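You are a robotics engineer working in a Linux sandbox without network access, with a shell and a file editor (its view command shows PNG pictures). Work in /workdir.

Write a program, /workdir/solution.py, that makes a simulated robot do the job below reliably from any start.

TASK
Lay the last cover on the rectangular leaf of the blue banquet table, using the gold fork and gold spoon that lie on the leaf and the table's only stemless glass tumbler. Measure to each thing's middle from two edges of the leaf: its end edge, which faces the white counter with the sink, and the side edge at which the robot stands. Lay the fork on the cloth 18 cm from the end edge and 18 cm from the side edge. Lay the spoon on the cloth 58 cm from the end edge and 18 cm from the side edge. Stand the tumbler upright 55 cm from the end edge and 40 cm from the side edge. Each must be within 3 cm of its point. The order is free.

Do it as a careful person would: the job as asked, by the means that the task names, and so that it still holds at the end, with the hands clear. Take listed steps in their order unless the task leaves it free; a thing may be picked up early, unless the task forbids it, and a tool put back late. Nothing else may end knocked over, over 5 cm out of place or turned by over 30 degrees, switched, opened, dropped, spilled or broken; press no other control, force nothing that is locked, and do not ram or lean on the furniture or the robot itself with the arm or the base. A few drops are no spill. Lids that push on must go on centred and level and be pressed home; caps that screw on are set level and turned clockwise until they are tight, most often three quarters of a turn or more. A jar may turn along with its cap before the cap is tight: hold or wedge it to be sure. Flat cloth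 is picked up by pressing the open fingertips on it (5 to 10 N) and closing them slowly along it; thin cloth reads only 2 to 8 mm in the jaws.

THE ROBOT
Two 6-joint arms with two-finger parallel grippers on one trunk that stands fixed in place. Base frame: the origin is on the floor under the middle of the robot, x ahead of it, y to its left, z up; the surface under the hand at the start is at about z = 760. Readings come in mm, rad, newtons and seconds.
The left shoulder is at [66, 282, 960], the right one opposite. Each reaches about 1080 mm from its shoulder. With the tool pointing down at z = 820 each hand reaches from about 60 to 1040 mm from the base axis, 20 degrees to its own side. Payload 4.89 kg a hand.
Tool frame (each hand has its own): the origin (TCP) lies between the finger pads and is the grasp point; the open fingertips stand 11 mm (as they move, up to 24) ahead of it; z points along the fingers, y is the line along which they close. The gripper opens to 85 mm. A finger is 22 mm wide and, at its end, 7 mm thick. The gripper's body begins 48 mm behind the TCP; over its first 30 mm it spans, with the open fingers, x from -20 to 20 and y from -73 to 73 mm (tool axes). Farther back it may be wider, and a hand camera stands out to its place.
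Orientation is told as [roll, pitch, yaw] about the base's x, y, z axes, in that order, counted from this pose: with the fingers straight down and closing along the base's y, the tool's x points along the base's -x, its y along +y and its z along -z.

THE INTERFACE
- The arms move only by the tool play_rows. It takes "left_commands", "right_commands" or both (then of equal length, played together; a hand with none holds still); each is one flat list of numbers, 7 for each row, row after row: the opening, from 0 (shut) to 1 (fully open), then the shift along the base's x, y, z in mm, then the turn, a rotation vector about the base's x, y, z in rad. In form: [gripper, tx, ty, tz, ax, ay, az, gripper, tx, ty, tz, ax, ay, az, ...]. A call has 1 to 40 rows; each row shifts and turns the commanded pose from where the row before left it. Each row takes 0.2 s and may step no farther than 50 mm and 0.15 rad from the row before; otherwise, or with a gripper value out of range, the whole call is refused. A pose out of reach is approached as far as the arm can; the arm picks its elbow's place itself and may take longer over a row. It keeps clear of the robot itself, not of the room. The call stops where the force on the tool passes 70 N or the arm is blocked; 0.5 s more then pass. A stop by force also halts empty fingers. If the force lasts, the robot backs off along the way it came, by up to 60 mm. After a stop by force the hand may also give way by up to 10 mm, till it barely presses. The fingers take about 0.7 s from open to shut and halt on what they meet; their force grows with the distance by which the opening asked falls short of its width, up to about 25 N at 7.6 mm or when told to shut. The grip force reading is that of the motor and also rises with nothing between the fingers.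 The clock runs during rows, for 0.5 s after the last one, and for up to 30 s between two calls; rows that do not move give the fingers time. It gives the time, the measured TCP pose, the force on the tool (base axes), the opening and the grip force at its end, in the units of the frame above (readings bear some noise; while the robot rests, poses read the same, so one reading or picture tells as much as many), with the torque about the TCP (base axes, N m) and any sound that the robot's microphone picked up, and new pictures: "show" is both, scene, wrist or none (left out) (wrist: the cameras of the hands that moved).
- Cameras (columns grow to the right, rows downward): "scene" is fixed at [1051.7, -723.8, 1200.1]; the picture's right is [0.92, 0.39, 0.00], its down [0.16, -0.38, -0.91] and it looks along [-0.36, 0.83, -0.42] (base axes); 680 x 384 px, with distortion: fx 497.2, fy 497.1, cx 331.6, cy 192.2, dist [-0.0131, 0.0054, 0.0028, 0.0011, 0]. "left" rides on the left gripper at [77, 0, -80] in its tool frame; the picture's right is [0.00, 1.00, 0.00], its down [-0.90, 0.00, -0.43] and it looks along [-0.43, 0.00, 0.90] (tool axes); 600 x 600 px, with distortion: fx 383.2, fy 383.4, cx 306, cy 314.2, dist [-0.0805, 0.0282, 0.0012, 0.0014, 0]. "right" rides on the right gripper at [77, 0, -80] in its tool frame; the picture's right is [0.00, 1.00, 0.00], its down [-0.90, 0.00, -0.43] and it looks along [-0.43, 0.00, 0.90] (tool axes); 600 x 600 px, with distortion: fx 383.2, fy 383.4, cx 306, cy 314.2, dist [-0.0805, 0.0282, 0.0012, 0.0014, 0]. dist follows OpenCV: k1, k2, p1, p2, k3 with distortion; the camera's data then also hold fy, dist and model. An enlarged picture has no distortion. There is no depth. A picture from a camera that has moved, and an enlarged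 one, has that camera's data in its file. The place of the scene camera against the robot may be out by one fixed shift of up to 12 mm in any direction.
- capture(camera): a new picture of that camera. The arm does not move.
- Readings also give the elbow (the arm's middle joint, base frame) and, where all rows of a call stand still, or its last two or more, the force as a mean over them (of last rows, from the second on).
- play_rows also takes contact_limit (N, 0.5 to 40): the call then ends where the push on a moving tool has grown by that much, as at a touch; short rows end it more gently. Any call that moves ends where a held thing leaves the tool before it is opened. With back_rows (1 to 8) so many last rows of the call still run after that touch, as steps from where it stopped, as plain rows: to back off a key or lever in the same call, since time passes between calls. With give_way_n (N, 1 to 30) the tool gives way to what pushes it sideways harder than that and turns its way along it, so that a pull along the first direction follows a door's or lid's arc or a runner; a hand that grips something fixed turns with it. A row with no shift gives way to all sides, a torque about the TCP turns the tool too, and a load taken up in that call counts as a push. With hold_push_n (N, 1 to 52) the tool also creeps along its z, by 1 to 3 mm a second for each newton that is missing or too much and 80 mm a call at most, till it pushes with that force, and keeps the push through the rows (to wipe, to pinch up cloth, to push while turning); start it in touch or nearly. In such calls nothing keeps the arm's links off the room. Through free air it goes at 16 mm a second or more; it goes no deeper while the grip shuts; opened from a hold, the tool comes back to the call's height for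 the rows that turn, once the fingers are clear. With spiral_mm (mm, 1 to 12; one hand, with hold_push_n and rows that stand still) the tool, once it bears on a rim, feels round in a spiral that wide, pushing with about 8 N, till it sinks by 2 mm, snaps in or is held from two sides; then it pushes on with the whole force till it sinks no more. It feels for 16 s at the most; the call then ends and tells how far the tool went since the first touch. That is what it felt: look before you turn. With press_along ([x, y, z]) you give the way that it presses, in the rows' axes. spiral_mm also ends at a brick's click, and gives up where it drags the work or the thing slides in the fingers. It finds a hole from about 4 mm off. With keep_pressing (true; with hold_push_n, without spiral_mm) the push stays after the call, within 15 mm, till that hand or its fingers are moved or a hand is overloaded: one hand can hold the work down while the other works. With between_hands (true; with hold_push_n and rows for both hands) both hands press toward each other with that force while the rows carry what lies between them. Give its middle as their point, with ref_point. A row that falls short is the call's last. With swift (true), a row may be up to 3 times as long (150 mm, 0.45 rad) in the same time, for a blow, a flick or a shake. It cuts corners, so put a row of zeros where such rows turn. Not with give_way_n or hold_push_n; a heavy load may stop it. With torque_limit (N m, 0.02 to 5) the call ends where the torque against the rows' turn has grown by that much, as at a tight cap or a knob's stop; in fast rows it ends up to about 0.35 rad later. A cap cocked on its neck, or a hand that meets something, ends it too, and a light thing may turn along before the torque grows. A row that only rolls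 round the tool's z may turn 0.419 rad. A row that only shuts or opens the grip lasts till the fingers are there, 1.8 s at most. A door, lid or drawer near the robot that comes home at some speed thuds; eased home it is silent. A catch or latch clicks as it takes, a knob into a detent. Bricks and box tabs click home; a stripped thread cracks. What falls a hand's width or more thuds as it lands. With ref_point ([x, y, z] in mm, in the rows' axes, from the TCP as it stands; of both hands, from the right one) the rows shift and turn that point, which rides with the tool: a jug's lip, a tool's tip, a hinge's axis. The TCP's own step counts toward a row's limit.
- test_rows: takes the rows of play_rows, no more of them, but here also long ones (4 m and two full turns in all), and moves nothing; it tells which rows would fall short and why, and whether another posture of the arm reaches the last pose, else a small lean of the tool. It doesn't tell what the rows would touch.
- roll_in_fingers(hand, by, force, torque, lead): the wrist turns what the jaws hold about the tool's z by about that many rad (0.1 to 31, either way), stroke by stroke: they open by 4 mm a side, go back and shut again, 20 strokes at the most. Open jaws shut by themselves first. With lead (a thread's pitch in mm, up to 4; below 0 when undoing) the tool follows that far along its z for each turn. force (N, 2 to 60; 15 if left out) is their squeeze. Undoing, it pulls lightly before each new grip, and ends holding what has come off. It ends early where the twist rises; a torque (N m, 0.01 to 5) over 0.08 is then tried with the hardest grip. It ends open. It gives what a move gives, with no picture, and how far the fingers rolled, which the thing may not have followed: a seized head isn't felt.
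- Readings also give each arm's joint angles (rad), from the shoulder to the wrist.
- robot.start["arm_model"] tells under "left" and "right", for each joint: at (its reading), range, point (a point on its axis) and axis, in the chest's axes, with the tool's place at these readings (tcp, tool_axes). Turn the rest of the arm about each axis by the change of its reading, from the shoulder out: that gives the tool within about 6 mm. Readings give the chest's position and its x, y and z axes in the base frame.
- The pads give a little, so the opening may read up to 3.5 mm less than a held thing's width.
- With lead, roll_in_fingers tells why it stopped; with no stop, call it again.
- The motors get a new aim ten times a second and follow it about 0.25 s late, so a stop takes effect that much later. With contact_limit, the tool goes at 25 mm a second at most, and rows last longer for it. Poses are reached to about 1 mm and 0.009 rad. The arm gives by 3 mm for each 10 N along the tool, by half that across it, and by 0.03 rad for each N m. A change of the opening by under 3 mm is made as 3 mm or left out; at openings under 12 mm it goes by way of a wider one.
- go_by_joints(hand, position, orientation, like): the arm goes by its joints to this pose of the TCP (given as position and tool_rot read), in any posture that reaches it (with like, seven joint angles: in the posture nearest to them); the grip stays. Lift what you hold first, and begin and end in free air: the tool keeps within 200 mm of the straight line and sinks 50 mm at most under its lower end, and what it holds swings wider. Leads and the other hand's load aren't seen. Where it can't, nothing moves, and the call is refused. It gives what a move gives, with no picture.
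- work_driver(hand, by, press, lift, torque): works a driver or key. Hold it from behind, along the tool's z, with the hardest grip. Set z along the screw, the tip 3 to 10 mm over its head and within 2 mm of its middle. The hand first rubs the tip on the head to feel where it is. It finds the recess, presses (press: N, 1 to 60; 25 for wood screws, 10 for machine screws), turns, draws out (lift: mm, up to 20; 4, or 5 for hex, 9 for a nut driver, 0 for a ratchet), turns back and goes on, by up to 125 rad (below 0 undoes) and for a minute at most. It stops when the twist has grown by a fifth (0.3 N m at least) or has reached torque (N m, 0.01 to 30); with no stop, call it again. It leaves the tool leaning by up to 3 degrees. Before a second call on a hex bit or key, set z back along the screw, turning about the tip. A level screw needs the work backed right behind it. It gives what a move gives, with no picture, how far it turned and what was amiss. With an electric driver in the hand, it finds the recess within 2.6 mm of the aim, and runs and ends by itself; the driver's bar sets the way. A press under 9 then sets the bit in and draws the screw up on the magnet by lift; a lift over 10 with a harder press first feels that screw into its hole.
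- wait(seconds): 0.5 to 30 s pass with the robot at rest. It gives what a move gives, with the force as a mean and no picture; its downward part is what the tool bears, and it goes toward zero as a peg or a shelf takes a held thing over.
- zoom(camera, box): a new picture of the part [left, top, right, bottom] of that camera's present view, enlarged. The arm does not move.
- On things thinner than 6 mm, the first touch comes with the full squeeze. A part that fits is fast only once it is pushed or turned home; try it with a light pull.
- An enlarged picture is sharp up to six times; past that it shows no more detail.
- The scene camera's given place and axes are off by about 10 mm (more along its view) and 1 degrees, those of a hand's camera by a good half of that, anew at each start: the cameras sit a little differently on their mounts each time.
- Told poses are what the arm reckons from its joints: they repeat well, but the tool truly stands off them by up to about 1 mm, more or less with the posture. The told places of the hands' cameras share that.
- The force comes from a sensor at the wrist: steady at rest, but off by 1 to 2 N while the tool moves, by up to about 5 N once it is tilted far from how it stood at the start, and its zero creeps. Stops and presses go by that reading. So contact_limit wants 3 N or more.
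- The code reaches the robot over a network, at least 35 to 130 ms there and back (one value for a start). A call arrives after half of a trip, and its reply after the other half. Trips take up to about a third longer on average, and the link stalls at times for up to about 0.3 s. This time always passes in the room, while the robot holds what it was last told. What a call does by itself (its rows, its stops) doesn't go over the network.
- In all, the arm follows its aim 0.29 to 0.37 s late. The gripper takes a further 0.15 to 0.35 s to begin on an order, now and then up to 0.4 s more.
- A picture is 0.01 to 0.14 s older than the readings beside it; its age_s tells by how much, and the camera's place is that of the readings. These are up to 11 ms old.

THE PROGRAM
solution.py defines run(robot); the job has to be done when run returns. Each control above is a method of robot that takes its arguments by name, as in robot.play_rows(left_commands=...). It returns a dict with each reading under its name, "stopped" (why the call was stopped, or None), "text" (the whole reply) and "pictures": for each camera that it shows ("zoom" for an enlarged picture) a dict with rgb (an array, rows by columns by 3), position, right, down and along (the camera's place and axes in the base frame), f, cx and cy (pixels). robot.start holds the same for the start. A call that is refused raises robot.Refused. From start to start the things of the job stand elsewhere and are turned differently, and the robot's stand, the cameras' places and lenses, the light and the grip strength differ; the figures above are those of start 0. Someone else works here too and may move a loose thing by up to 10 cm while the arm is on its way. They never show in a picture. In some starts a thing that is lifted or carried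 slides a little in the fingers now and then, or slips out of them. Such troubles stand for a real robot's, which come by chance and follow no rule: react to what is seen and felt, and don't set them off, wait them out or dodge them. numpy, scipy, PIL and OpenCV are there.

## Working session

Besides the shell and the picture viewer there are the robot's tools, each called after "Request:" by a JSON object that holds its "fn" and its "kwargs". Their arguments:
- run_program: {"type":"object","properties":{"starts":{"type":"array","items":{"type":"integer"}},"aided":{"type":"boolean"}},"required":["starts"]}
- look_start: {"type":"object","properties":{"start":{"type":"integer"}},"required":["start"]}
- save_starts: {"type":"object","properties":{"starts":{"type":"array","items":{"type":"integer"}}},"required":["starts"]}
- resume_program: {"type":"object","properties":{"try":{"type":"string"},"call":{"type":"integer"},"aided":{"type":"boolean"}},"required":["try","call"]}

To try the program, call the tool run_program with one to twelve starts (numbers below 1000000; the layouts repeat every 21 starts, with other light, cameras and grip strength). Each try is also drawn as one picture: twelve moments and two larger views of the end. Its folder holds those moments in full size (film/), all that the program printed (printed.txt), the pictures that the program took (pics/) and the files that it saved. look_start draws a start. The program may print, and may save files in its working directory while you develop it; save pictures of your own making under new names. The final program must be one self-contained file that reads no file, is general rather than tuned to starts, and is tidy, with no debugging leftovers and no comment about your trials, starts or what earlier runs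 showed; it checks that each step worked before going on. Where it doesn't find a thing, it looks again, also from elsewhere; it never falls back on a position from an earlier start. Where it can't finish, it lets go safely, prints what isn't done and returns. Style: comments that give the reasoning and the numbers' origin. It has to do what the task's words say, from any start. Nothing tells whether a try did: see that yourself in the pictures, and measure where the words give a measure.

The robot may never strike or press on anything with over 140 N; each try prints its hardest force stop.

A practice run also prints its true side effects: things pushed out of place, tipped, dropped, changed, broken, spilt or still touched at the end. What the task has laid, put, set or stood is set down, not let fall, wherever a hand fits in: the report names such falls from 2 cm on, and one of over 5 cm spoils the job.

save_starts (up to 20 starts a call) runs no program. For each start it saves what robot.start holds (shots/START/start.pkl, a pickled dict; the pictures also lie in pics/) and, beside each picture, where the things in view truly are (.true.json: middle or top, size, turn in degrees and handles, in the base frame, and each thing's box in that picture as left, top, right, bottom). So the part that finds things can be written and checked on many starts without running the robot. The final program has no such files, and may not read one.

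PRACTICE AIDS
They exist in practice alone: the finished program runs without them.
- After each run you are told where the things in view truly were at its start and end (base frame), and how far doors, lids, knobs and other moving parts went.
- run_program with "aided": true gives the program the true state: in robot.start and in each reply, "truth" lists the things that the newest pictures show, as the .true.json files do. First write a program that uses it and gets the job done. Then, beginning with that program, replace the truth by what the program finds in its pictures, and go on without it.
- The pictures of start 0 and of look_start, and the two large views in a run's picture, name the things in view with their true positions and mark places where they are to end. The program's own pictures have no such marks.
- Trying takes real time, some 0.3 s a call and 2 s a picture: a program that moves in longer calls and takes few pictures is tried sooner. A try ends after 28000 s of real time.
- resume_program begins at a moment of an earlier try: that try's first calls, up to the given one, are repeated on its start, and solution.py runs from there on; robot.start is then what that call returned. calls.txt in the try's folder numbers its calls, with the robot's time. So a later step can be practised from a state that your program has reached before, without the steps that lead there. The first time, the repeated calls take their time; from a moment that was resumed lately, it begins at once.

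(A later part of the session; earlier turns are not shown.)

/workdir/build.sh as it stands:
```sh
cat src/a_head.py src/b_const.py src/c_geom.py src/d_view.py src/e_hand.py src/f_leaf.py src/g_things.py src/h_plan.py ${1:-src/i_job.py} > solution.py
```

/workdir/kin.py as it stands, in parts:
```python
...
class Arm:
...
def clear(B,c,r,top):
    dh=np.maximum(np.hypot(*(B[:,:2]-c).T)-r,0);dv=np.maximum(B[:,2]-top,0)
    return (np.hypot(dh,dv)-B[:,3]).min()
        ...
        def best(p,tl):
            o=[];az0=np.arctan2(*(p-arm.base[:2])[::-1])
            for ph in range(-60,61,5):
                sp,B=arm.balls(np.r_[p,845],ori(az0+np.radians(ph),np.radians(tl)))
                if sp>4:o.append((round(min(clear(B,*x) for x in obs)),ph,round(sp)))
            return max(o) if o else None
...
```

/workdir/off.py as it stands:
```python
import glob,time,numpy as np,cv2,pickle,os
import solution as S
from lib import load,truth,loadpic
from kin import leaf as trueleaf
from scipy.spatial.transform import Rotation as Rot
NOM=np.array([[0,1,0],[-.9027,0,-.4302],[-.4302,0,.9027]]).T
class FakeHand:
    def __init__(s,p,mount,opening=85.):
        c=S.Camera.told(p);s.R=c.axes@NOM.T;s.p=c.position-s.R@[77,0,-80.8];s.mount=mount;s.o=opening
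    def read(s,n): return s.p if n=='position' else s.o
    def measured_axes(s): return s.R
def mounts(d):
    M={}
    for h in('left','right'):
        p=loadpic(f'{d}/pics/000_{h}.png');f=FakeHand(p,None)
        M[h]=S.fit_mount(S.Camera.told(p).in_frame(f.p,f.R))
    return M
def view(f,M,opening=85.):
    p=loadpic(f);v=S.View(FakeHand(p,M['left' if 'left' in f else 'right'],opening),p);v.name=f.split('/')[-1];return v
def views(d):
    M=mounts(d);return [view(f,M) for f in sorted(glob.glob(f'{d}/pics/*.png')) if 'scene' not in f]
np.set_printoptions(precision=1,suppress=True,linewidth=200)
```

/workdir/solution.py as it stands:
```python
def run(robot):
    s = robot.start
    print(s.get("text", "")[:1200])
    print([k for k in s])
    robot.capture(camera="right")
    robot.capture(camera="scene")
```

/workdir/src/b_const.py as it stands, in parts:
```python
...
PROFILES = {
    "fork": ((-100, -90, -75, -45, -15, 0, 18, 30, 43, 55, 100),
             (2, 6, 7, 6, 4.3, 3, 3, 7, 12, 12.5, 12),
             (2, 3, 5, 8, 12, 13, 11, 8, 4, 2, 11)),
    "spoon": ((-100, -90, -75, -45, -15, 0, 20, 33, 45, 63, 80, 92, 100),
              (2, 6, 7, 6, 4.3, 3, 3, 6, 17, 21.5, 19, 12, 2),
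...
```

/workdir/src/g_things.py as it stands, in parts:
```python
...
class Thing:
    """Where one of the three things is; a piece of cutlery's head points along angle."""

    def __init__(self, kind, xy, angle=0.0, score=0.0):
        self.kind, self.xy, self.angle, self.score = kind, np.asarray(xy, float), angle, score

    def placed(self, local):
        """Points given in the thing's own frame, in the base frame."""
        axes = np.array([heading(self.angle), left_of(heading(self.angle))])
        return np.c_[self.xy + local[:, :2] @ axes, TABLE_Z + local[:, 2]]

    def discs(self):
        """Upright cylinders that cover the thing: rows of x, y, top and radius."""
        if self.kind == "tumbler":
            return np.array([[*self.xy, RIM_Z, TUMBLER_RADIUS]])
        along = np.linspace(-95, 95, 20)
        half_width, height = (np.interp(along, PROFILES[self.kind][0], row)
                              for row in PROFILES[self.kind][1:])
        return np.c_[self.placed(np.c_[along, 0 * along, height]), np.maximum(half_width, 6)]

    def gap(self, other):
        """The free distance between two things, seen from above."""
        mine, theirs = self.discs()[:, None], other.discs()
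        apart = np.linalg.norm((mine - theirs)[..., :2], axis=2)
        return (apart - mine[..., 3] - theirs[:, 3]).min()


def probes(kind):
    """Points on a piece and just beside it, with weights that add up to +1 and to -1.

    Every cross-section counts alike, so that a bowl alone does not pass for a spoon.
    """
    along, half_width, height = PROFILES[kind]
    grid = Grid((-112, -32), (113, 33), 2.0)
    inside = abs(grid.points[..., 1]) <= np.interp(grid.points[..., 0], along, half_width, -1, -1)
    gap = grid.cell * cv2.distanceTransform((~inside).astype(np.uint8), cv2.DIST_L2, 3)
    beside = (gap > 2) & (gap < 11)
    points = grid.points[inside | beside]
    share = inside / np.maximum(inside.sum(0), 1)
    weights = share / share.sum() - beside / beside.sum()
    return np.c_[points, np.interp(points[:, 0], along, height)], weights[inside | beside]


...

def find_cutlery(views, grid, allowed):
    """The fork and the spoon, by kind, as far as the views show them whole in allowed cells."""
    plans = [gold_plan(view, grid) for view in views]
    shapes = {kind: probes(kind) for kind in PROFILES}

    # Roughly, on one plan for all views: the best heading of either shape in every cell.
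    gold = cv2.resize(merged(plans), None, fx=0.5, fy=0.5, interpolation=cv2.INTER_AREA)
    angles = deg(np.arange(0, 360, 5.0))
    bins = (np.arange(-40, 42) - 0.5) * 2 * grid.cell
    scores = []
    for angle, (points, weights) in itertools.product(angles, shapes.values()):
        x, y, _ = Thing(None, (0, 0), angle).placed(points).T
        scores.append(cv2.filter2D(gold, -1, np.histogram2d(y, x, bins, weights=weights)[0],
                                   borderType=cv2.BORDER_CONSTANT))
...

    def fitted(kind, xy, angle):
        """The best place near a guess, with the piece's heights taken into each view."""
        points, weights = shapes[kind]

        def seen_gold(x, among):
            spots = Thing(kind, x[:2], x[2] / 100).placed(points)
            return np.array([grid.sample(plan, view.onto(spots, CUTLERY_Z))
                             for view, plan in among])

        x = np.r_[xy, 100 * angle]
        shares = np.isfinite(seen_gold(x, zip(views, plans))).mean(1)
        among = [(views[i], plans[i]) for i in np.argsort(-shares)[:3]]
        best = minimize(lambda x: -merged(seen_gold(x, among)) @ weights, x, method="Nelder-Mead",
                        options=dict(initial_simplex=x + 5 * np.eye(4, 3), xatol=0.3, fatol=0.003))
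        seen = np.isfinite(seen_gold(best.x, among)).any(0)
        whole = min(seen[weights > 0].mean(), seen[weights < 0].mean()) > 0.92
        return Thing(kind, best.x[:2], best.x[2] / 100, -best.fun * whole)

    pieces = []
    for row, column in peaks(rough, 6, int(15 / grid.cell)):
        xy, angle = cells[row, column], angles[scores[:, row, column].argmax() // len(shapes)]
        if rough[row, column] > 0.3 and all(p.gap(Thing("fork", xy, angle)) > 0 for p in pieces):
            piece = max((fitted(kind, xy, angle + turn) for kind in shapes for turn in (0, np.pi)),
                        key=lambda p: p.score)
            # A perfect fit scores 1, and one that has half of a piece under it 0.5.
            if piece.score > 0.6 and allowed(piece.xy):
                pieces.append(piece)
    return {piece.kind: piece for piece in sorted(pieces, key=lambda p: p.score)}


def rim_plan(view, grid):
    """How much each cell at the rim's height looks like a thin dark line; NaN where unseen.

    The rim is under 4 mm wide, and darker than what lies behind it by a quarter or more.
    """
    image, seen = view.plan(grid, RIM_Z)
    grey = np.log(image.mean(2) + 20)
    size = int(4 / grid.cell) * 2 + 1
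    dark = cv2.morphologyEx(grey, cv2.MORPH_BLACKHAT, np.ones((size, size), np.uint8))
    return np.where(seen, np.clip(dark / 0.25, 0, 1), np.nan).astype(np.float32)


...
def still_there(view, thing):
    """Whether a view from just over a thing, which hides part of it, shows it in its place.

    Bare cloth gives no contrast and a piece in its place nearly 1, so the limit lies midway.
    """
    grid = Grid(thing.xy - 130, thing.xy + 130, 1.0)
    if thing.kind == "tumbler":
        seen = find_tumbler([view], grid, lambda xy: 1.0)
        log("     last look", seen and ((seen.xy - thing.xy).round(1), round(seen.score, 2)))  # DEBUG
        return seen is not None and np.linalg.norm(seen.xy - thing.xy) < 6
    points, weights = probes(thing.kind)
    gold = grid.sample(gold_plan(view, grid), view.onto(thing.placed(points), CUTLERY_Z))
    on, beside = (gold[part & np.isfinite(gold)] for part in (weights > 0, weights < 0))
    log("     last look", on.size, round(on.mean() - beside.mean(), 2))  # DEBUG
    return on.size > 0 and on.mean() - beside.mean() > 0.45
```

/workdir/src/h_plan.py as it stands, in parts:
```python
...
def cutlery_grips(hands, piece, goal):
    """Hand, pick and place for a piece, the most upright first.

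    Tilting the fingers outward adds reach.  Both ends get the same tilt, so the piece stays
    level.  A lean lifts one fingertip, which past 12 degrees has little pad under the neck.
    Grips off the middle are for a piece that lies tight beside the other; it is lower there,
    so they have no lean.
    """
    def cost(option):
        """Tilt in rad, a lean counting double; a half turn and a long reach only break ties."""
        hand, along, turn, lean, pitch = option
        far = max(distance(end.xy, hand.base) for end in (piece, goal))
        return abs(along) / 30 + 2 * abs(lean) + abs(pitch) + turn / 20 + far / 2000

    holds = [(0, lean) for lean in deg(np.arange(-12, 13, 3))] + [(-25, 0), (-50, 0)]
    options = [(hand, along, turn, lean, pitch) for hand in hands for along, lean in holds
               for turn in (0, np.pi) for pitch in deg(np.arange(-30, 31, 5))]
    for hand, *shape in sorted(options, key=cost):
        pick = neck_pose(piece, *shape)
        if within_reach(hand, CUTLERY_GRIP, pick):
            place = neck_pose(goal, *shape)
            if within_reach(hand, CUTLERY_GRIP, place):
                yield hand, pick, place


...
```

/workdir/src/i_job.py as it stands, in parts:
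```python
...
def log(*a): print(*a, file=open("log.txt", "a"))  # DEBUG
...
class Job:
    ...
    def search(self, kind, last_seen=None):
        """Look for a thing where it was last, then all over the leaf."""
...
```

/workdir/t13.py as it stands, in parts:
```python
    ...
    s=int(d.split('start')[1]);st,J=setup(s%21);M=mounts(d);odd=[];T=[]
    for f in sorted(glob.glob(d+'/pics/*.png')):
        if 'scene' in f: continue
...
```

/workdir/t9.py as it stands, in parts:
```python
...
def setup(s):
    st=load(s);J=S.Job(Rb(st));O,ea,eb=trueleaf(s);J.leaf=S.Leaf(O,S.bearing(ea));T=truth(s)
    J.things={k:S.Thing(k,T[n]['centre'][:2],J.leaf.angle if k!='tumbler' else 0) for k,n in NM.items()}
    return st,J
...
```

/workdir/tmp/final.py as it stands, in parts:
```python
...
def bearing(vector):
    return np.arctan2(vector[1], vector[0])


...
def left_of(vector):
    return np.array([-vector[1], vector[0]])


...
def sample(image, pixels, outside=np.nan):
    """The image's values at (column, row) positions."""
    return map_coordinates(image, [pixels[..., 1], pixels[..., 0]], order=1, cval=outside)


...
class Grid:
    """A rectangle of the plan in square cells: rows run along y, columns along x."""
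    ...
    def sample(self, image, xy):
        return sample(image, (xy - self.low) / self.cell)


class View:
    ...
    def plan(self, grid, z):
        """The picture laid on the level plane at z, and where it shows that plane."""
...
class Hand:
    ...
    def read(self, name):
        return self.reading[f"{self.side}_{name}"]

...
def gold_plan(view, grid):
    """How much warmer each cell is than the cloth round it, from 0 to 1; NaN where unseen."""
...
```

View /workdir/tmp/ab.png

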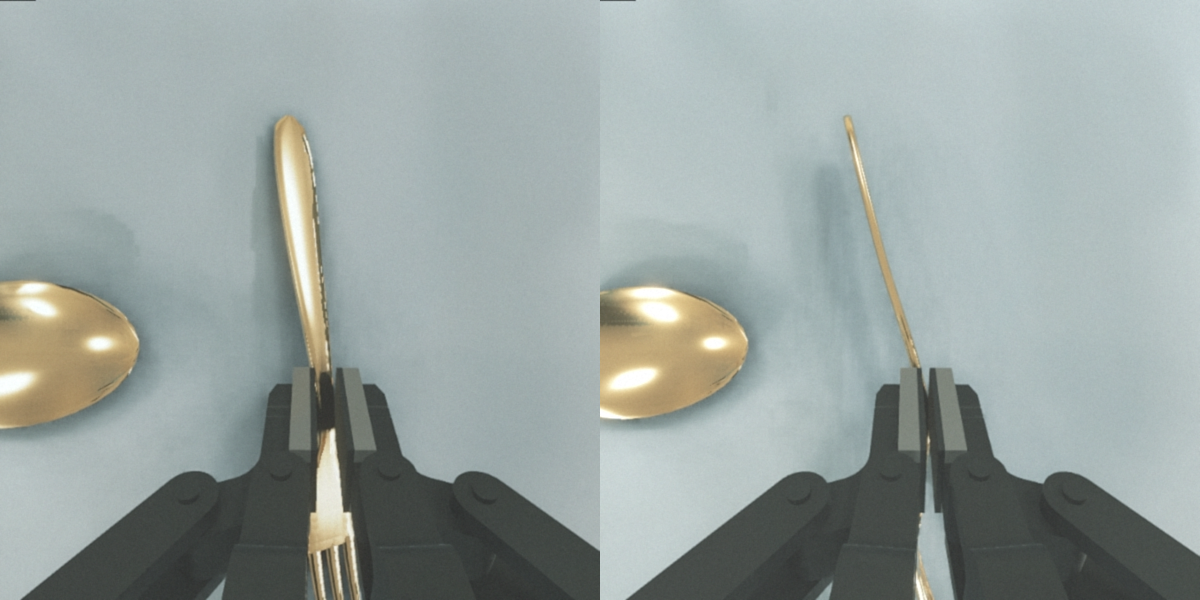

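```bash
cd /workdir && sh build.sh && python3 - <<'E'
import glob,re,collections
R=collections.defaultdict(list)
for f in sorted(glob.glob('runs/*/log.txt')):
    cur=None
    for l in open(f):
        m=re.match(r'(fork|spoon|tumbler) (left|right) (\w*) ?\[(.*?)\]',l)
        if m:
            p=[float(x) for x in m[4].split(',')];cur=None
            if m[1]!='tumbler' and not m[3] and len(p)==6: cur=[f[5:-8],p[5]];R[m[1],abs(p[4])].append(cur)
        elif cur is not None:
            m=re.search(r'(closing round|lifting|carrying) ([\d.]+) \[',l)
            if m: cur.append(float(m[2]))
            if 'left the tool' in l: cur.append('slip')
for k in sorted(R):
    v=[x for x in R[k] if len(x)>2 and x[2]>0]
    print(k,len(v),'slips',sum('slip' in x for x in v), 'min',min(y for x in v for y in x[2:] if y!='slip') if v else None)
    if k[1]>=6:
        for x in v: print('    ',x)
E
cat t9.py
```

```text
('fork', 0.0) 21 slips 2 min 8.0
('fork', 3.0) 2 slips 0 min 8.8
('fork', 6.0) 2 slips 1 min 8.1
     ['011_start110', 20.0, 8.1, 8.1, 'slip']
     ['012_start121', -30.0, 10.5, 10.5, 10.5]
('fork', 9.0) 1 slips 0 min 8.4
     ['012_start128', 5.0, 8.4, 8.4, 8.4]
('fork', 12.0) 12 slips 1 min 7.6
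     ['011_start113', 0.0, 8.7, 8.7, 8.7]
     ['012_start127', 5.0, 8.8, 7.9, 7.9]
     ['012_start129', 25.0, 8.0, 8.0, 8.0]
     ['016_start117', 25.0, 7.6, 7.6, 7.6]
     ['017_start148', 0.0, 9.2, 9.2, 9.2]
     ['017_start149', 15.0, 7.6, 7.6, 'slip']
     ['017_start150', 10.0, 8.4, 8.0, 8.0]
     ['017_start159', 25.0, 8.4, 8.4, 8.4]
     ['017_start163', 30.0, 8.0, 8.0, 8.0]
     ['017_start169', 0.0, 9.0, 9.0, 9.0]
     ['017_start170', 15.0, 8.0, 8.0, 8.0]
     ['017_start184', 30.0, 8.0, 8.0, 8.0]
('spoon', 0.0) 35 slips 6 min 10.8
('spoon', 3.0) 3 slips 0 min 11.2
('spoon', 6.0) 2 slips 0 min 11.2
     ['012_start122', 5.0, 11.6, 11.6, 11.6]
     ['017_start175', 0.0, 11.5, 11.5, 11.2]
('spoon', 12.0) 1 slips 0 min 11.1
     ['017_start170', 5.0, 11.1, 11.1, 11.1]
# offline: plans for all layouts, with true clearances to the fixed neighbours
from off import *
import kin,sys
class Rb:
    def __init__(s,st): s.start=st
NM={'fork':'dinner fork','spoon':'soup spoon','tumbler':'water glass'}
def setup(s):
    st=load(s);J=S.Job(Rb(st));O,ea,eb=trueleaf(s);J.leaf=S.Leaf(O,S.bearing(ea));T=truth(s)
    J.things={k:S.Thing(k,T[n]['centre'][:2],J.leaf.angle if k!='tumbler' else 0) for k,n in NM.items()}
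    return st,J
def simulate(st,J,verbose=True):
    L=J.leaf.point;obs=[(L(1187,30),39,965),(L(971,30),45,835),(L(515,827),28,940),(L(962,-18),151,780)]
    A={h:kin.Arm(st,h) for h in('left','right')};out=[];worst=1e9;t=time.process_time()
    for _ in range(8):
        if not J.pending():break
        m=J.next_move()
        if m is None: out.append('STUCK '+str(J.pending()));break
        poses=[m.pick]+m.hand.path(m.pick,m.route,100.)+[m.hand.drawn_in(S.close_look(m.thing,m.pick))]
        c=min(kin.clear(A[m.hand.side].balls(p[:3],S.tool_axes(p))[1],*o) for p in poses for o in obs);worst=min(worst,c)
        e=m.thing_at(m.route[-1])
        if m.grip is S.HOOK:  # turns about the far support
            t0=m.thing;u=S.heading(t0.angle);al=(m.pick[:2]-t0.xy)@u;pv=55 if al<5 else -97;d=(m.route[-1]-m.pick)[:2]*55/70
            P=t0.xy+pv*u;Q=t0.xy+al*u+d;u2=(Q-P)/np.linalg.norm(Q-P)*np.sign(al-pv);e=S.Thing(t0.kind,P-pv*u2,S.bearing(u2))
        J.things[e.kind]=e
        out.append(f"{e.kind[0]}{m.hand.side[0]}{'H' if m.grip is S.HOOK else 'R' if m.grip is S.RAKE else ''}{len(m.route)} y{np.degrees(S.wrap(m.pick[3])):.0f}>{np.degrees(S.wrap(m.route[-1][3])):.0f} l{np.degrees(m.pick[4]):.0f} p{np.degrees(m.pick[5]):.0f} c{c:.0f}")
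    return out,worst,time.process_time()-t
if __name__=='__main__':
    for s in range(21):
        st,J=setup(s);o,w,t=simulate(st,J);print(s,f'{t:.1f}s',' | '.join(o))
```

```bash
cd /workdir && cp -r src tmp/src_v1 && python3 t9.py > tmp/plans12.txt; sed -i 's/deg(np.arange(-12, 13, 3))/deg(np.arange(-6, 7, 3))/' src/h_plan.py && sh build.sh && python3 t9.py > tmp/plans6.txt; cat tmp/plans12.txt; echo; cat tmp/plans6.txt; cat t11.py t12.py; cat src/f_leaf.py | head -50; nproc
```

```text
0 0.3s fl1 y-90>0 l9 p15 c438 | sr1 y-90>0 l0 p0 c224 | tr1 y8>20 l0 p25 c110
1 0.4s flR1 y0>0 l0 p38 c390 | fl1 y-90>0 l12 p0 c431 | sr1 y-90>0 l0 p0 c225 | tr1 y10>22 l0 p30 c118
2 0.7s flR1 y0>0 l0 p35 c388 | fl2 y-90>0 l12 p10 c434 | sl1 y-90>0 l0 p0 c232 | tr1 y-10>20 l0 p25 c134
3 0.3s fl1 y-90>0 l12 p30 c467 | sr1 y-90>0 l0 p0 c224 | tr1 y-56>20 l0 p25 c144
4 0.2s fl2 y-90>0 l0 p0 c234 | sl1 y-90>0 l0 p0 c232 | tr1 y-53>25 l0 p35 c107
5 0.2s fl1 y-90>0 l0 p5 c407 | sr1 y-90>0 l0 p0 c224 | tr1 y-16>22 l0 p30 c92
6 0.2s fl1 y-90>0 l0 p0 c472 | sr1 y-90>0 l0 p0 c214 | tr1 y-18>25 l0 p35 c121
7 0.7s sl2 y0>90 l-6 p0 c243 | fr1 y0>90 l0 p0 c412 | tl1 y12>-12 l0 p45 c43
8 0.2s fl1 y-90>0 l12 p0 c409 | sr1 y-90>0 l0 p0 c220 | tr1 y-1>25 l0 p35 c134
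9 0.2s fl1 y-90>0 l0 p0 c497 | sr1 y-90>0 l0 p0 c154 | tr1 y-27>22 l0 p30 c109
10 0.2s fl1 y-90>0 l0 p0 c377 | sr1 y-90>0 l0 p0 c226 | tr1 y-35>25 l0 p35 c116
11 0.2s fl1 y-90>0 l0 p0 c487 | sr1 y-90>0 l0 p0 c197 | tr1 y-52>25 l0 p35 c112
12 0.3s fl1 y-90>0 l12 p25 c409 | sr1 y-90>0 l0 p0 c225 | tr1 y-11>22 l0 p30 c138
13 0.2s fl1 y0>90 l0 p0 c363 | sl1 y0>90 l-6 p0 c243 | tl1 y36>-12 l0 p40 c114
14 0.2s fl2 y-90>0 l0 p0 c213 | sr1 y-90>0 l0 p0 c224 | tr1 y-56>20 l0 p25 c151
15 0.2s fl1 y-90>0 l0 p0 c508 | sr1 y-90>0 l0 p0 c225 | tr1 y-4>22 l0 p30 c73
16 5.1s frR1 y0>0 l0 p25 c183 | fl2 y-90>0 l9 p30 c351 | sl1 y-90>0 l0 p0 c232 | tr1 y-5>22 l0 p35 c126
17 0.2s fl1 y-90>0 l0 p0 c412 | sl1 y-90>0 l3 p10 c218 | tr1 y-54>25 l0 p35 c84
18 0.2s fl1 y-90>0 l3 p0 c455 | sr1 y-90>0 l0 p0 c225 | tr1 y-5>22 l0 p30 c103
19 0.2s fl1 y-90>0 l0 p0 c469 | sr1 y-90>0 l0 p0 c223 | tr1 y-43>20 l0 p25 c112
20 0.2s fl1 y-90>0 l0 p0 c331 | sl1 y-90>0 l0 p0 c232 | tr1 y-15>25 l0 p45 c94

0 0.2s fl1 y-90>0 l3 p30 c430 | sr1 y-90>0 l0 p0 c224 | tr1 y8>20 l0 p25 c110
1 0.4s flR1 y0>0 l0 p38 c390 | flR1 y0>0 l0 p25 c434 | fl1 y-90>0 l0 p0 c472 | sr1 y-90>0 l0 p0 c225 | tr1 y10>22 l0 p30 c118
2 0.6s flR1 y0>0 l0 p35 c388 | fl2 y-90>0 l6 p25 c427 | sl1 y-90>0 l0 p0 c232 | tr1 y-10>20 l0 p25 c134
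3 0.3s flR1 y0>0 l0 p25 c436 | fl1 y-90>0 l0 p5 c477 | sr1 y-90>0 l0 p0 c224 | tr1 y-56>20 l0 p25 c144
4 0.2s fl2 y-90>0 l0 p0 c234 | sl1 y-90>0 l0 p0 c232 | tr1 y-53>25 l0 p35 c107
5 0.2s fl1 y-90>0 l0 p5 c407 | sr1 y-90>0 l0 p0 c224 | tr1 y-16>22 l0 p30 c92
6 0.2s fl1 y-90>0 l0 p0 c472 | sr1 y-90>0 l0 p0 c214 | tr1 y-18>25 l0 p35 c121
7 0.7s sl2 y0>90 l-6 p0 c243 | fr1 y0>90 l0 p0 c412 | tl1 y12>-12 l0 p45 c43
8 0.2s fl1 y-90>0 l6 p20 c403 | sr1 y-90>0 l0 p0 c220 | tr1 y-1>25 l0 p35 c134
9 0.2s fl1 y-90>0 l0 p0 c497 | sr1 y-90>0 l0 p0 c154 | tr1 y-27>22 l0 p30 c109
10 0.2s fl1 y-90>0 l0 p0 c377 | sr1 y-90>0 l0 p0 c226 | tr1 y-35>25 l0 p35 c116
11 0.2s fl1 y-90>0 l0 p0 c487 | sr1 y-90>0 l0 p0 c197 | tr1 y-52>25 l0 p35 c112
12 0.3s flR1 y0>0 l0 p30 c314 | fl1 y-90>0 l6 p0 c363 | sr1 y-90>0 l0 p0 c225 | tr1 y-11>22 l0 p30 c138
13 0.2s fl1 y0>90 l0 p0 c363 | sl1 y0>90 l-6 p0 c243 | tl1 y36>-12 l0 p40 c114
14 0.2s fl2 y-90>0 l0 p0 c213 | sr1 y-90>0 l0 p0 c224 | tr1 y-56>20 l0 p25 c151
15 0.2s fl1 y-90>0 l0 p0 c508 | sr1 y-90>0 l0 p0 c225 | tr1 y-4>22 l0 p30 c73
16 8.7s frR1 y0>0 l0 p25 c183 | sl1 y-90>0 l0 p0 c232 | fr2 y-90>-90 l6 p-30 c159 | fl1 y-90>0 l0 p0 c505 | tr1 y-5>22 l0 p35 c126
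17 0.2s fl1 y-90>0 l0 p0 c412 | sl1 y-90>0 l3 p10 c218 | tr1 y-54>25 l0 p35 c84
18 0.2s fl1 y-90>0 l3 p0 c455 | sr1 y-90>0 l0 p0 c225 | tr1 y-5>22 l0 p30 c103
19 0.2s fl1 y-90>0 l0 p0 c469 | sr1 y-90>0 l0 p0 c223 | tr1 y-43>20 l0 p25 c112
20 0.2s fl1 y-90>0 l0 p0 c331 | sl1 y-90>0 l0 p0 c232 | tr1 y-15>25 l0 p45 c94
from t9 import *
import sys
kinds=sys.argv[1].split(',');lay=eval(sys.argv[2]);N=int(sys.argv[3])
rng=np.random.default_rng(1);tot=bad=0
for s in lay:
  for k in kinds:
    for rep in range(N):
        st,J=setup(s);t=J.things[k]
        n=S.Thing(k,t.xy+S.heading((rep+rng.uniform())*2*np.pi/N)*rng.uniform(60,95),t.angle+(k!='tumbler')*rng.uniform(-.25,.25));q=J.leaf.measure(n.xy)
        if not(q[1]>10 and q[0]>100 and all(n.gap(o)>5 for o in J.things.values() if o is not t) and np.linalg.norm(q-[962,-18])>200):continue
        J.things[k]=n;o,w,tm=simulate(st,J);tot+=1;fail=bool(J.pending());bad+=fail
        if w<35 or fail or len(o)>5 or tm>6: print(s,k,n.xy.round(),round(min(np.linalg.norm(n.xy-h.base[:2]) for h in J.hands)),round(np.degrees(n.angle-t.angle)),f'{tm:.1f}s',' | '.join(x.split()[0]+' '+x.split()[-1] for x in o))
print(tot,bad)
# offline: crowded random arrangements, to find plans that get stuck although all is in reach
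from t9 import *
import sys
rng=np.random.default_rng(int(sys.argv[1]));tot=bad=0
for rep in range(int(sys.argv[2])):
    s=rng.choice([0,1,4,7]);st,J=setup(s)
    while True:
        T={k:S.Thing(k,J.leaf.point(rng.uniform(200,700),rng.uniform(20,400) if k!='tumbler' else rng.uniform(200,450)),J.leaf.angle+rng.uniform(-1,1)*(k!='tumbler')) for k in NM}
        L=list(T.values())
        if all(a.gap(b)>10 for a in L for b in L if a is not b) and all(min(S.distance(t.xy,h.base) for h in J.hands)<1000 for t in L):break
    J.things=dict(T);o,w,tm=simulate(st,J);tot+=1;fail=bool(J.pending());bad+=fail
    if w<35 or fail or len(o)>4 or tm>6: print(s,{k[0]:(*J.leaf.measure(t.xy).round().tolist(),round(np.degrees(t.angle-J.leaf.angle))) for k,t in T.items()},f'{tm:.1f}s',' | '.join(x.split()[0]+' '+x.split()[-1] for x in o),flush=True)
print(tot,bad)


# ======================================================================================
# Finding the leaf
# ======================================================================================

class Leaf:
    """The leaf's corner, from which the task measures.

    Seen from above, the end edge leaves that corner a quarter turn to the left of the side
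    edge.  That holds wherever round the corner the robot stands.
    """

    def __init__(self, corner, angle):
        self.corner, self.angle = corner, angle
        self.axes = np.array([heading(angle), left_of(heading(angle))])

    def point(self, from_end, from_side):
        return self.corner + np.array([from_end, from_side]) @ self.axes

    def measure(self, xy):
        return (xy - self.corner) @ self.axes.T

    def spots(self):
        """Places on the near part of the leaf with room for a piece to turn."""
        return [self.point(a, b) for a in range(120, LEAF_LENGTH, 70) for b in range(120, 500, 70)]


def brink_points(view):
    """Places where the cloth ends sharply against the warmer floor, and their outward normals.

    Only edges that face away from the camera count: from there the hanging cloth is hidden
    and the outline is the top's own.  The borders of sunlight are too soft to pass.
    """
    grid = Grid(view.camera.position[:2] - 600, view.camera.position[:2] + 600, 1.5)
    image, seen = view.plan(grid, TABLE_Z)
    tone = cv2.GaussianBlur(warmth(image), (0, 0), 1.2)
    tone[cv2.erode(seen.astype(np.uint8), np.ones((7, 7))) == 0] = np.nan
    slope = np.stack(np.gradient(tone, grid.cell)[::-1], -1)
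    steepness = np.nan_to_num(np.linalg.norm(slope, axis=2))
    steep = steepness > 0.006  # the least step that counts, 0.03, blurred over 5 mm
    points, normals = grid.points[steep], slope[steep] / steepness[steep, None]
    keep = ((points - view.camera.position[:2]) * normals).sum(1) > (
        np.tan(deg(8)) * (view.camera.position[2] - TABLE_Z))
    for side in (-1, 1):
        keep &= steepness[steep] >= grid.sample(steepness, points + side * grid.cell * normals)
    # A step, not a line: tile joints and cutlery have the same ground on both sides.
    for gap in (8, 20):
        keep &= (grid.sample(tone, points + gap * normals)
                 - grid.sample(tone, points - gap * normals)) > 0.03
2
```

```bash
cd /workdir && cat > t14.py <<'E'
from off import *
d='runs/019_start4216';M=mounts(d)
ims=[]
for n in ['061_right','064_left','067_right','071_left','085_right','116_right']:
    v=view(f'{d}/pics/{n}.png',M);g=S.Grid((900,-150),(1000,90),0.5)
    im,seen=v.plan(g,S.CUTLERY_Z);gp=S.gold_plan(v,S.Grid((750,-230),(1150,170),1.5));G=S.Grid((750,-230),(1150,170),1.5)
    go=np.nan_to_num(G.sample(gp,g.points))
    ims+= [im.astype(np.uint8),np.repeat((255*go).astype(np.uint8)[...,None],3,2)]
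    print(n,v.camera.position)
cv2.imwrite('tmp/e.png',np.vstack([np.hstack(ims[:6]),np.hstack(ims[6:])])[...,::-1])
E
python3 t14.py
```

```text
061_right [881.1  -7.8 985.5]
064_left [ 729.3  112.  1180. ]
067_right [ 793.7 -177.3 1178. ]
071_left [ 828.2  303.3 1180.3]
085_right [ 793.3 -176.9 1178.1]
116_right [ 796.2 -124.7 1178.3]
```

View /workdir/tmp/e.png

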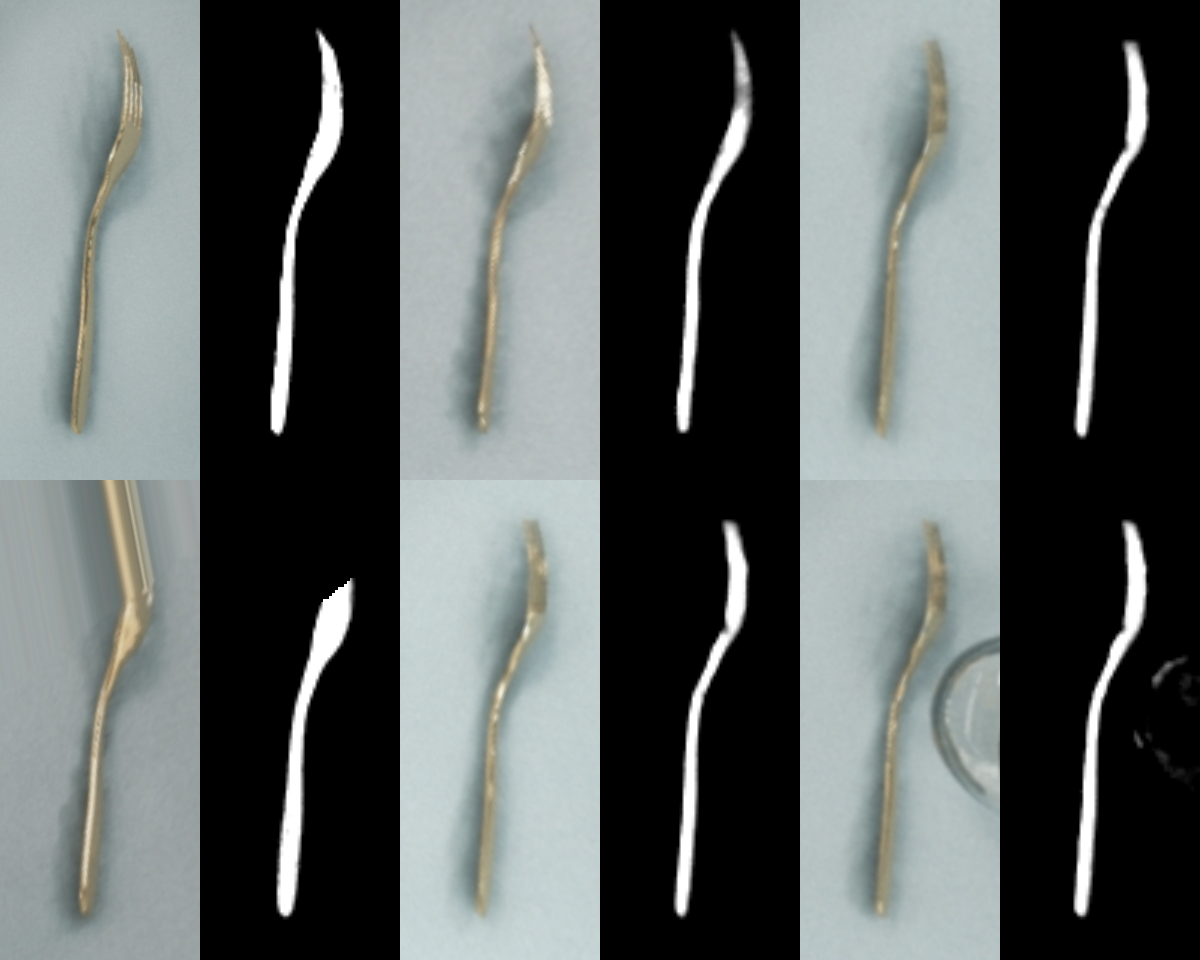

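```bash
cd /workdir && cat > t15.py <<'E'
from off import *
d='runs/019_start4216';M=mounts(d)
for n in ['061_right','064_left','067_right']:
    v=view(f'{d}/pics/{n}.png',M);G=S.Grid((850,-160),(1050,100),0.5)
    gp=np.nan_to_num(S.gold_plan(v,S.Grid((750,-230),(1150,170),1.5)));go=np.nan_to_num(S.Grid((750,-230),(1150,170),1.5).sample(gp,G.points))
    P=G.points[(go>.5)&(G.points[...,0]>915)]
    # rest line: from handle end to the head's lowest point
    e=P[P[:,1]>P[:,1].max()-3].mean(0);ax=np.array([.19,-.98]);
    for _ in range(3):
        al=(P-e)@ax;h=P[abs(al-160)<3].mean(0);ax=(h-e)/np.linalg.norm(h-e)
    al=(P-e)@ax;ac=(P-e)@S.left_of(ax)
    print(n,np.degrees(S.bearing(ax)).round(1),al.max().round(),[(a-98,round(-ac[abs(al-a)<2].mean()+2,1)) for a in range(0,200,10) if (abs(al-a)<2).any()])
print(S.PROFILES['fork'])
E
python3 t15.py | sed 's/np.float64//g'
```

```text
061_right -80.2 200.0 [(-98, (2.4)), (-88, (3.3)), (-78, (4.2)), (-68, (5.0)), (-58, (5.5)), (-48, (7.0)), (-38, (7.9)), (-28, (9.5)), (-18, (10.3)), (-8, (11.6)), (2, (12.3)), (12, (11.3)), (22, (9.2)), (32, (6.6)), (42, (3.8)), (52, (2.0)), (62, (2.0)), (72, (3.8)), (82, (6.0)), (92, (9.2))]
064_left -79.6 194.0 [(-98, (2.2)), (-88, (3.7)), (-78, (4.4)), (-68, (5.2)), (-58, (6.2)), (-48, (7.2)), (-38, (8.4)), (-28, (10.3)), (-18, (11.7)), (-8, (12.5)), (2, (12.9)), (12, (12.2)), (22, (9.9)), (32, (7.2)), (42, (4.1)), (52, (2.5)), (62, (2.0)), (72, (2.6)), (82, (4.9)), (92, (8.3))]
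067_right -80.0 196.0 [(-98, (2.3)), (-88, (3.2)), (-78, (4.0)), (-68, (4.8)), (-58, (6.0)), (-48, (7.0)), (-38, (8.3)), (-28, (9.6)), (-18, (11.0)), (-8, (12.2)), (2, (12.9)), (12, (12.2)), (22, (9.5)), (32, (7.3)), (42, (3.8)), (52, (1.7)), (62, (2.0)), (72, (3.8)), (82, (6.0)), (92, (9.5))]
((-100, -90, -75, -45, -15, 0, 18, 30, 43, 55, 100), (2, 6, 7, 6, 4.3, 3, 3, 7, 12, 12.5, 12), (2, 3, 5, 8, 12, 13, 11, 8, 4, 2, 11))
```

```bash
cd /workdir && python3 - <<'E'
import re
def sub(f,a,b):
    s=open(f).read();assert s.count(a)==1,(f,a,s.count(a));open(f,'w').write(s.replace(a,b))
g='src/g_things.py'
sub(g,'''    """Where one of the three things is; a piece of cutlery's head points along angle."""

    def __init__(self, kind, xy, angle=0.0, score=0.0):
        self.kind, self.xy, self.angle, self.score = kind, np.asarray(xy, float), angle, score
''','''    """Where one of the three things is.

    A piece of cutlery's head points along angle.  A fork's bends also let it stand on its
    edge, facing left (edge is 1) or right (-1); a spoon's round bowl does not.
    """

    def __init__(self, kind, xy, angle=0.0, edge=0, score=0.0):
        self.kind, self.xy, self.angle = kind, np.asarray(xy, float), angle
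        self.edge, self.score = edge, score
''')
sub(g,'def probes(kind):','def probes(kind, edge):')
sub(g,'''    inside = abs(grid.points[..., 1]) <= np.interp(grid.points[..., 0], along, half_width, -1, -1)
''','''    x, y = np.moveaxis(grid.points, -1, 0)
    if edge:
        # Heights and widths change places, and what shows is the metal's thickness, 4 mm.
        y = y - edge * (np.interp(x, along, height) - np.mean(height))
        half_width, height = np.full(len(along), 2.0), half_width
    inside = abs(y) <= np.interp(x, along, half_width, -1, -1)
''')
sub(g,'''    shapes = {kind: probes(kind) for kind in PROFILES}
''','''    shapes = {shape: probes(*shape)
              for shape in (("spoon", 0), ("fork", 0), ("fork", 1), ("fork", -1))}
''')
sub(g,"the best heading of either shape","the best heading of any shape")
sub(g,'''    def fitted(kind, xy, angle):''','''    def fitted(kind, edge, xy, angle):''')
sub(g,'''        points, weights = shapes[kind]
''','''        points, weights = shapes[kind, edge]
''')
sub(g,"return Thing(kind, best.x[:2], best.x[2] / 100, -best.fun * whole)","return Thing(kind, best.x[:2], best.x[2] / 100, edge, -best.fun * whole)")
sub(g,'''            piece = max((fitted(kind, xy, angle + turn) for kind in shapes for turn in (0, np.pi)),
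                        key=lambda p: p.score)
''','''            fits = [fitted(*shape, xy, angle + turn) for shape in shapes for turn in (0, np.pi)]
            piece = max(fits, key=lambda p: p.score)
''')
sub(g,"probes(thing.kind)","probes(thing.kind, thing.edge)")
E
sh build.sh
cat > t16.py <<'E'
# offline: scores of all shapes on every saved view
from t9 import *
import sys
src=open('solution.py').read().replace('            piece = max(fits,','            ALL.append(fits)\n            piece = max(fits,')
S.ALL=[];exec(compile(src[src.index('def find_cutlery'):src.index('def rim_plan')],'x','exec'),S.__dict__)
for d in sys.argv[1:]:
    s=int(d.split('start')[1]);st,J=setup(s%21);M=mounts(d)
    for f in sorted(glob.glob(d+'/pics/*.png')):
        if 'scene' in f: continue
        v=view(f,M);c=v.camera
        if c.position[2]<960: continue
        mid=c.position[:2]+c.axes[:2,2]*(c.position[2]-760)/-c.axes[2,2];g=S.Grid(mid-400,mid+400,1.5);S.ALL.clear()
        S.find_cutlery([v],g,J.on_leaf)
        for fits in S.ALL:
            b=max(fits,key=lambda p:p.score);sc=[max(fits[i].score,fits[i+1].score) for i in range(0,8,2)]
            print(s,v.name[:5],int(c.position[2]),b.kind,b.edge,*b.xy.round().astype(int),*[f'{x:.2f}' for x in sc],flush=True)
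E
time python3 t16.py runs/019_start4216
```

```text
4216 000_l 1051 spoon 0 887 21 0.00 0.00 0.00 0.00
4216 000_l 1051 fork 1 889 95 0.00 0.00 0.44 0.00
4216 000_l 1051 fork 0 880 93 0.48 0.48 0.44 0.00
4216 000_l 1051 spoon 0 878 92 0.48 0.48 0.44 0.44
4216 000_l 1051 spoon 0 887 23 0.00 0.00 0.00 0.00
4216 000_l 1051 fork 0 880 93 0.48 0.48 0.44 0.43
4216 000_r 1096 fork 1 974 -113 0.00 0.00 0.46 0.00
4216 000_r 1096 fork 1 974 -116 0.00 0.00 0.46 0.35
4216 000_r 1096 spoon 0 966 -83 0.00 0.00 0.00 0.00
4216 000_r 1096 spoon 0 962 -24 0.00 0.00 0.00 0.00
4216 000_r 1096 fork 1 975 -113 0.28 0.27 0.45 0.35
4216 000_r 1096 spoon 0 956 -14 0.00 0.00 0.00 0.00
4216 002_r 1197 fork 0 969 -90 0.77 0.84 0.57 0.51
4216 002_r 1197 spoon 0 885 21 0.00 0.00 0.00 0.00
4216 004_l 1210 spoon 0 886 22 0.95 0.83 0.55 0.53
4216 004_l 1210 spoon 0 972 -85 0.00 0.00 0.00 0.00
4216 004_l 1210 spoon 0 967 -44 0.00 0.00 0.00 0.00
4216 004_r 1207 spoon 0 884 21 0.96 0.81 0.55 0.52
4216 004_r 1207 fork 0 970 -89 0.77 0.84 0.55 0.00
4216 005_l 1187 fork 0 887 21 0.55 0.61 0.57 0.58
4216 005_l 1187 spoon 0 970 -35 0.55 0.00 0.00 0.00
4216 005_l 1187 spoon 0 970 -36 0.55 0.54 0.44 0.48
4216 005_r 1186 fork 0 971 -89 0.85 0.91 0.56 0.56
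4216 005_r 1186 spoon 0 886 21 0.00 0.00 0.00 0.00
4216 008_l 1179 spoon 0 886 26 0.00 0.00 0.00 0.00
4216 008_l 1179 spoon 0 884 87 0.56 0.55 0.49 0.50
4216 008_l 1179 spoon 0 886 68 0.00 0.00 0.00 0.00
4216 008_l 1179 spoon 0 884 87 0.55 0.55 0.49 0.50
4216 008_l 1179 spoon 0 885 87 0.56 0.00 0.00 0.00
4216 008_l 1179 spoon 0 885 87 0.55 0.54 0.49 0.50
4216 009_l 1180 spoon 0 886 21 0.96 0.82 0.55 0.54
4216 009_l 1180 fork 0 972 -90 0.77 0.85 0.52 0.50
4216 050_r 984 fork 0 934 -83 0.71 0.78 0.55 0.53
4216 050_r 984 spoon 0 779 -65 0.00 0.00 0.00 0.00
4216 061_r 985 fork -1 951 -31 0.47 0.46 0.65 0.89
4216 064_l 1180 spoon 0 781 -66 0.94 0.82 0.53 0.56
4216 064_l 1180 fork -1 954 -32 0.39 0.35 0.58 0.83
4216 067_r 1178 fork -1 953 -30 0.40 0.37 0.59 0.89
4216 068_r 1177 spoon 0 778 -64 0.96 0.82 0.56 0.57
4216 068_r 1177 fork -1 952 -29 0.33 0.32 0.46 0.65
4216 071_l 1180 spoon 0 948 -18 0.00 0.00 0.00 0.00
4216 071_l 1180 fork 1 943 29 0.49 0.00 0.56 0.00
4216 071_l 1180 fork 1 943 29 0.45 0.44 0.56 0.49
4216 071_l 1180 spoon 0 947 -15 0.00 0.00 0.00 0.00
4216 071_l 1180 fork 1 943 29 0.45 0.44 0.56 0.49
4216 071_l 1180 spoon 0 949 -19 0.00 0.00 0.00 0.00
4216 072_l 1180 fork 0 775 -67 0.53 0.57 0.50 0.53
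4216 072_l 1180 fork 0 777 -67 0.48 0.56 0.46 0.48
4216 072_l 1180 fork 0 782 -70 0.51 0.53 0.00 0.53
4216 072_l 1180 fork 0 715 -62 0.34 0.38 0.00 0.00
4216 072_l 1180 fork 1 722 -65 0.00 0.38 0.48 0.00
4216 072_l 1180 spoon 0 551 420 0.00 0.00 0.00 0.00
4216 075_r 1177 spoon 0 944 -31 0.00 0.00 0.00 0.00
4216 075_r 1177 fork 1 978 -135 0.00 0.00 0.34 0.20
4216 075_r 1177 spoon 0 961 -78 0.00 0.00 0.00 0.00
4216 079_l 1180 fork 0 773 -68 0.53 0.57 0.00 0.27
4216 079_l 1180 fork 0 771 -67 0.48 0.56 0.46 0.49
4216 079_l 1180 fork 0 780 -70 0.53 0.54 0.00 0.52
4216 079_l 1180 fork 1 719 -64 0.00 0.38 0.48 0.00
4216 079_l 1180 fork 1 720 -65 0.00 0.38 0.48 0.00
4216 079_l 1180 spoon 0 551 428 0.00 0.00 0.00 0.00
4216 081_r 1177 spoon 0 779 -64 0.96 0.82 0.55 0.57
4216 081_r 1177 fork -1 953 -30 0.33 0.32 0.44 0.65
4216 082_r 1178 spoon 0 945 -31 0.00 0.00 0.00 0.00
4216 082_r 1178 spoon 0 965 -93 0.00 0.00 0.00 0.00
4216 082_r 1178 fork 1 977 -134 0.14 0.00 0.34 0.21
4216 085_r 1178 fork -1 953 -30 0.41 0.37 0.59 0.89
4216 088_l 1180 spoon 0 948 -18 0.00 0.00 0.00 0.00
4216 088_l 1180 fork 1 943 29 0.00 0.00 0.56 0.30
4216 088_l 1180 fork 1 944 29 0.45 0.44 0.56 0.49
4216 088_l 1180 spoon 0 948 -18 0.00 0.00 0.00 0.00
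4216 088_l 1180 fork 1 943 29 0.45 0.44 0.56 0.49
4216 088_l 1180 spoon 0 949 -19 0.00 0.00 0.00 0.00
4216 101_r 977 fork -1 952 -29 0.31 0.31 0.53 0.87
4216 103_l 1180 fork 0 771 -67 0.52 0.57 0.51 0.52
4216 103_l 1180 fork 0 780 -69 0.52 0.54 0.00 0.00
4216 103_l 1180 fork 0 714 -62 0.00 0.39 0.00 0.00
4216 103_l 1180 fork 0 771 -68 0.48 0.56 0.46 0.49
4216 103_l 1180 fork 0 712 -62 0.00 0.39 0.00 0.00
4216 103_l 1180 spoon 0 552 429 0.00 0.00 0.00 0.00
4216 106_r 1177 spoon 0 778 -64 0.96 0.82 0.55 0.57
4216 106_r 1177 fork -1 952 -29 0.33 0.30 0.45 0.66
4216 107_r 1177 spoon 0 945 -34 0.00 0.00 0.00 0.00
4216 107_r 1177 fork 1 977 -134 0.00 0.00 0.34 0.23
4216 107_r 1177 spoon 0 964 -95 0.00 0.00 0.00 0.00
4216 110_r 1178 fork -1 953 -30 0.41 0.38 0.59 0.88
4216 112_l 1180 spoon 0 948 -18 0.00 0.00 0.00 0.00
4216 112_l 1180 fork 1 943 30 0.44 0.45 0.56 0.00
4216 112_l 1180 fork 1 943 30 0.45 0.44 0.56 0.49
4216 112_l 1180 spoon 0 948 -17 0.00 0.00 0.00 0.00
4216 112_l 1180 fork 1 943 30 0.45 0.44 0.56 0.49
4216 112_l 1180 spoon 0 948 -19 0.00 0.00 0.00 0.00
4216 115_r 1178 spoon 0 778 -64 0.95 0.81 0.57 0.58
4216 115_r 1178 fork -1 952 -30 0.33 0.30 0.56 0.79
4216 116_r 1178 fork -1 953 -30 0.43 0.39 0.60 0.90
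4216 116_r 1178 spoon 0 780 -63 0.00 0.00 0.00 0.00
4216 118_l 1180 fork 0 773 -67 0.53 0.57 0.52 0.53
4216 118_l 1180 fork 0 782 -70 0.53 0.53 0.00 0.52
4216 118_l 1180 fork 0 714 -62 0.00 0.38 0.00 0.00
4216 118_l 1180 fork 0 773 -68 0.48 0.56 0.47 0.49
4216 118_l 1180 spoon 0 718 -60 0.00 0.00 0.00 0.00
4216 118_l 1180 spoon 0 552 428 0.00 0.00 0.00 0.00
4216 121_r 1177 spoon 0 779 -64 0.96 0.82 0.55 0.57
4216 121_r 1177 fork -1 953 -30 0.34 0.31 0.43 0.65
4216 122_r 1178 spoon 0 964 -98 0.00 0.00 0.00 0.00
4216 122_r 1178 spoon 0 964 -96 0.00 0.00 0.00 0.00
4216 122_r 1178 fork 1 977 -135 0.00 0.00 0.34 0.21
4216 124_r 1178 fork -1 953 -30 0.40 0.37 0.58 0.88
4216 127_l 1180 spoon 0 949 -22 0.00 0.00 0.00 0.00
4216 127_l 1180 fork 1 943 29 0.00 0.00 0.55 0.00
4216 127_l 1180 fork 1 943 29 0.45 0.44 0.55 0.48
4216 127_l 1180 spoon 0 949 -19 0.00 0.00 0.00 0.00
4216 127_l 1180 fork 1 949 39 0.45 0.44 0.53 0.48
4216 127_l 1180 spoon 0 949 -20 0.00 0.00 0.00 0.00
4216 129_r 1177 spoon 0 778 -64 0.95 0.81 0.57 0.57
4216 129_r 1177 fork -1 952 -31 0.31 0.28 0.44 0.75
4216 130_r 1178 fork -1 953 -29 0.42 0.39 0.61 0.89
4216 130_r 1178 spoon 0 781 -64 0.00 0.00 0.00 0.00
4216 133_l 1180 fork 0 773 -67 0.54 0.56 0.51 0.52
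4216 133_l 1180 fork 0 780 -70 0.50 0.53 0.00 0.00
4216 133_l 1180 fork 0 713 -62 0.00 0.38 0.00 0.00
4216 133_l 1180 fork 0 771 -67 0.48 0.57 0.47 0.48
4216 133_l 1180 fork 0 713 -62 0.00 0.38 0.00 0.00
4216 133_l 1180 spoon 0 552 430 0.00 0.00 0.00 0.00
4216 135_r 1178 spoon 0 778 -64 0.96 0.82 0.55 0.56
4216 135_r 1178 fork -1 952 -28 0.31 0.28 0.44 0.65
4216 136_r 1178 spoon 0 945 -33 0.00 0.00 0.00 0.00
4216 136_r 1178 fork 1 977 -135 0.19 0.00 0.34 0.20
4216 136_r 1178 spoon 0 964 -93 0.00 0.00 0.00 0.00
4216 138_r 1179 fork -1 953 -30 0.41 0.38 0.61 0.89
4216 141_l 1180 spoon 0 948 -18 0.00 0.00 0.00 0.00
4216 141_l 1180 fork 1 943 30 0.00 0.00 0.56 0.00
4216 141_l 1180 fork 1 943 30 0.45 0.44 0.56 0.49
4216 141_l 1180 spoon 0 948 -16 0.00 0.00 0.00 0.00
4216 141_l 1180 fork 1 949 41 0.45 0.44 0.53 0.49
4216 141_l 1180 spoon 0 970 -91 0.00 0.00 0.00 0.00
4216 143_r 1178 spoon 0 779 -64 0.96 0.80 0.57 0.57
4216 143_r 1178 fork -1 953 -30 0.32 0.31 0.46 0.79
4216 144_r 1179 fork -1 953 -30 0.43 0.40 0.61 0.90
4216 144_r 1179 spoon 0 780 -64 0.00 0.00 0.00 0.00
real	1m5.615s
user	1m2.207s
sys	0m2.550s
```

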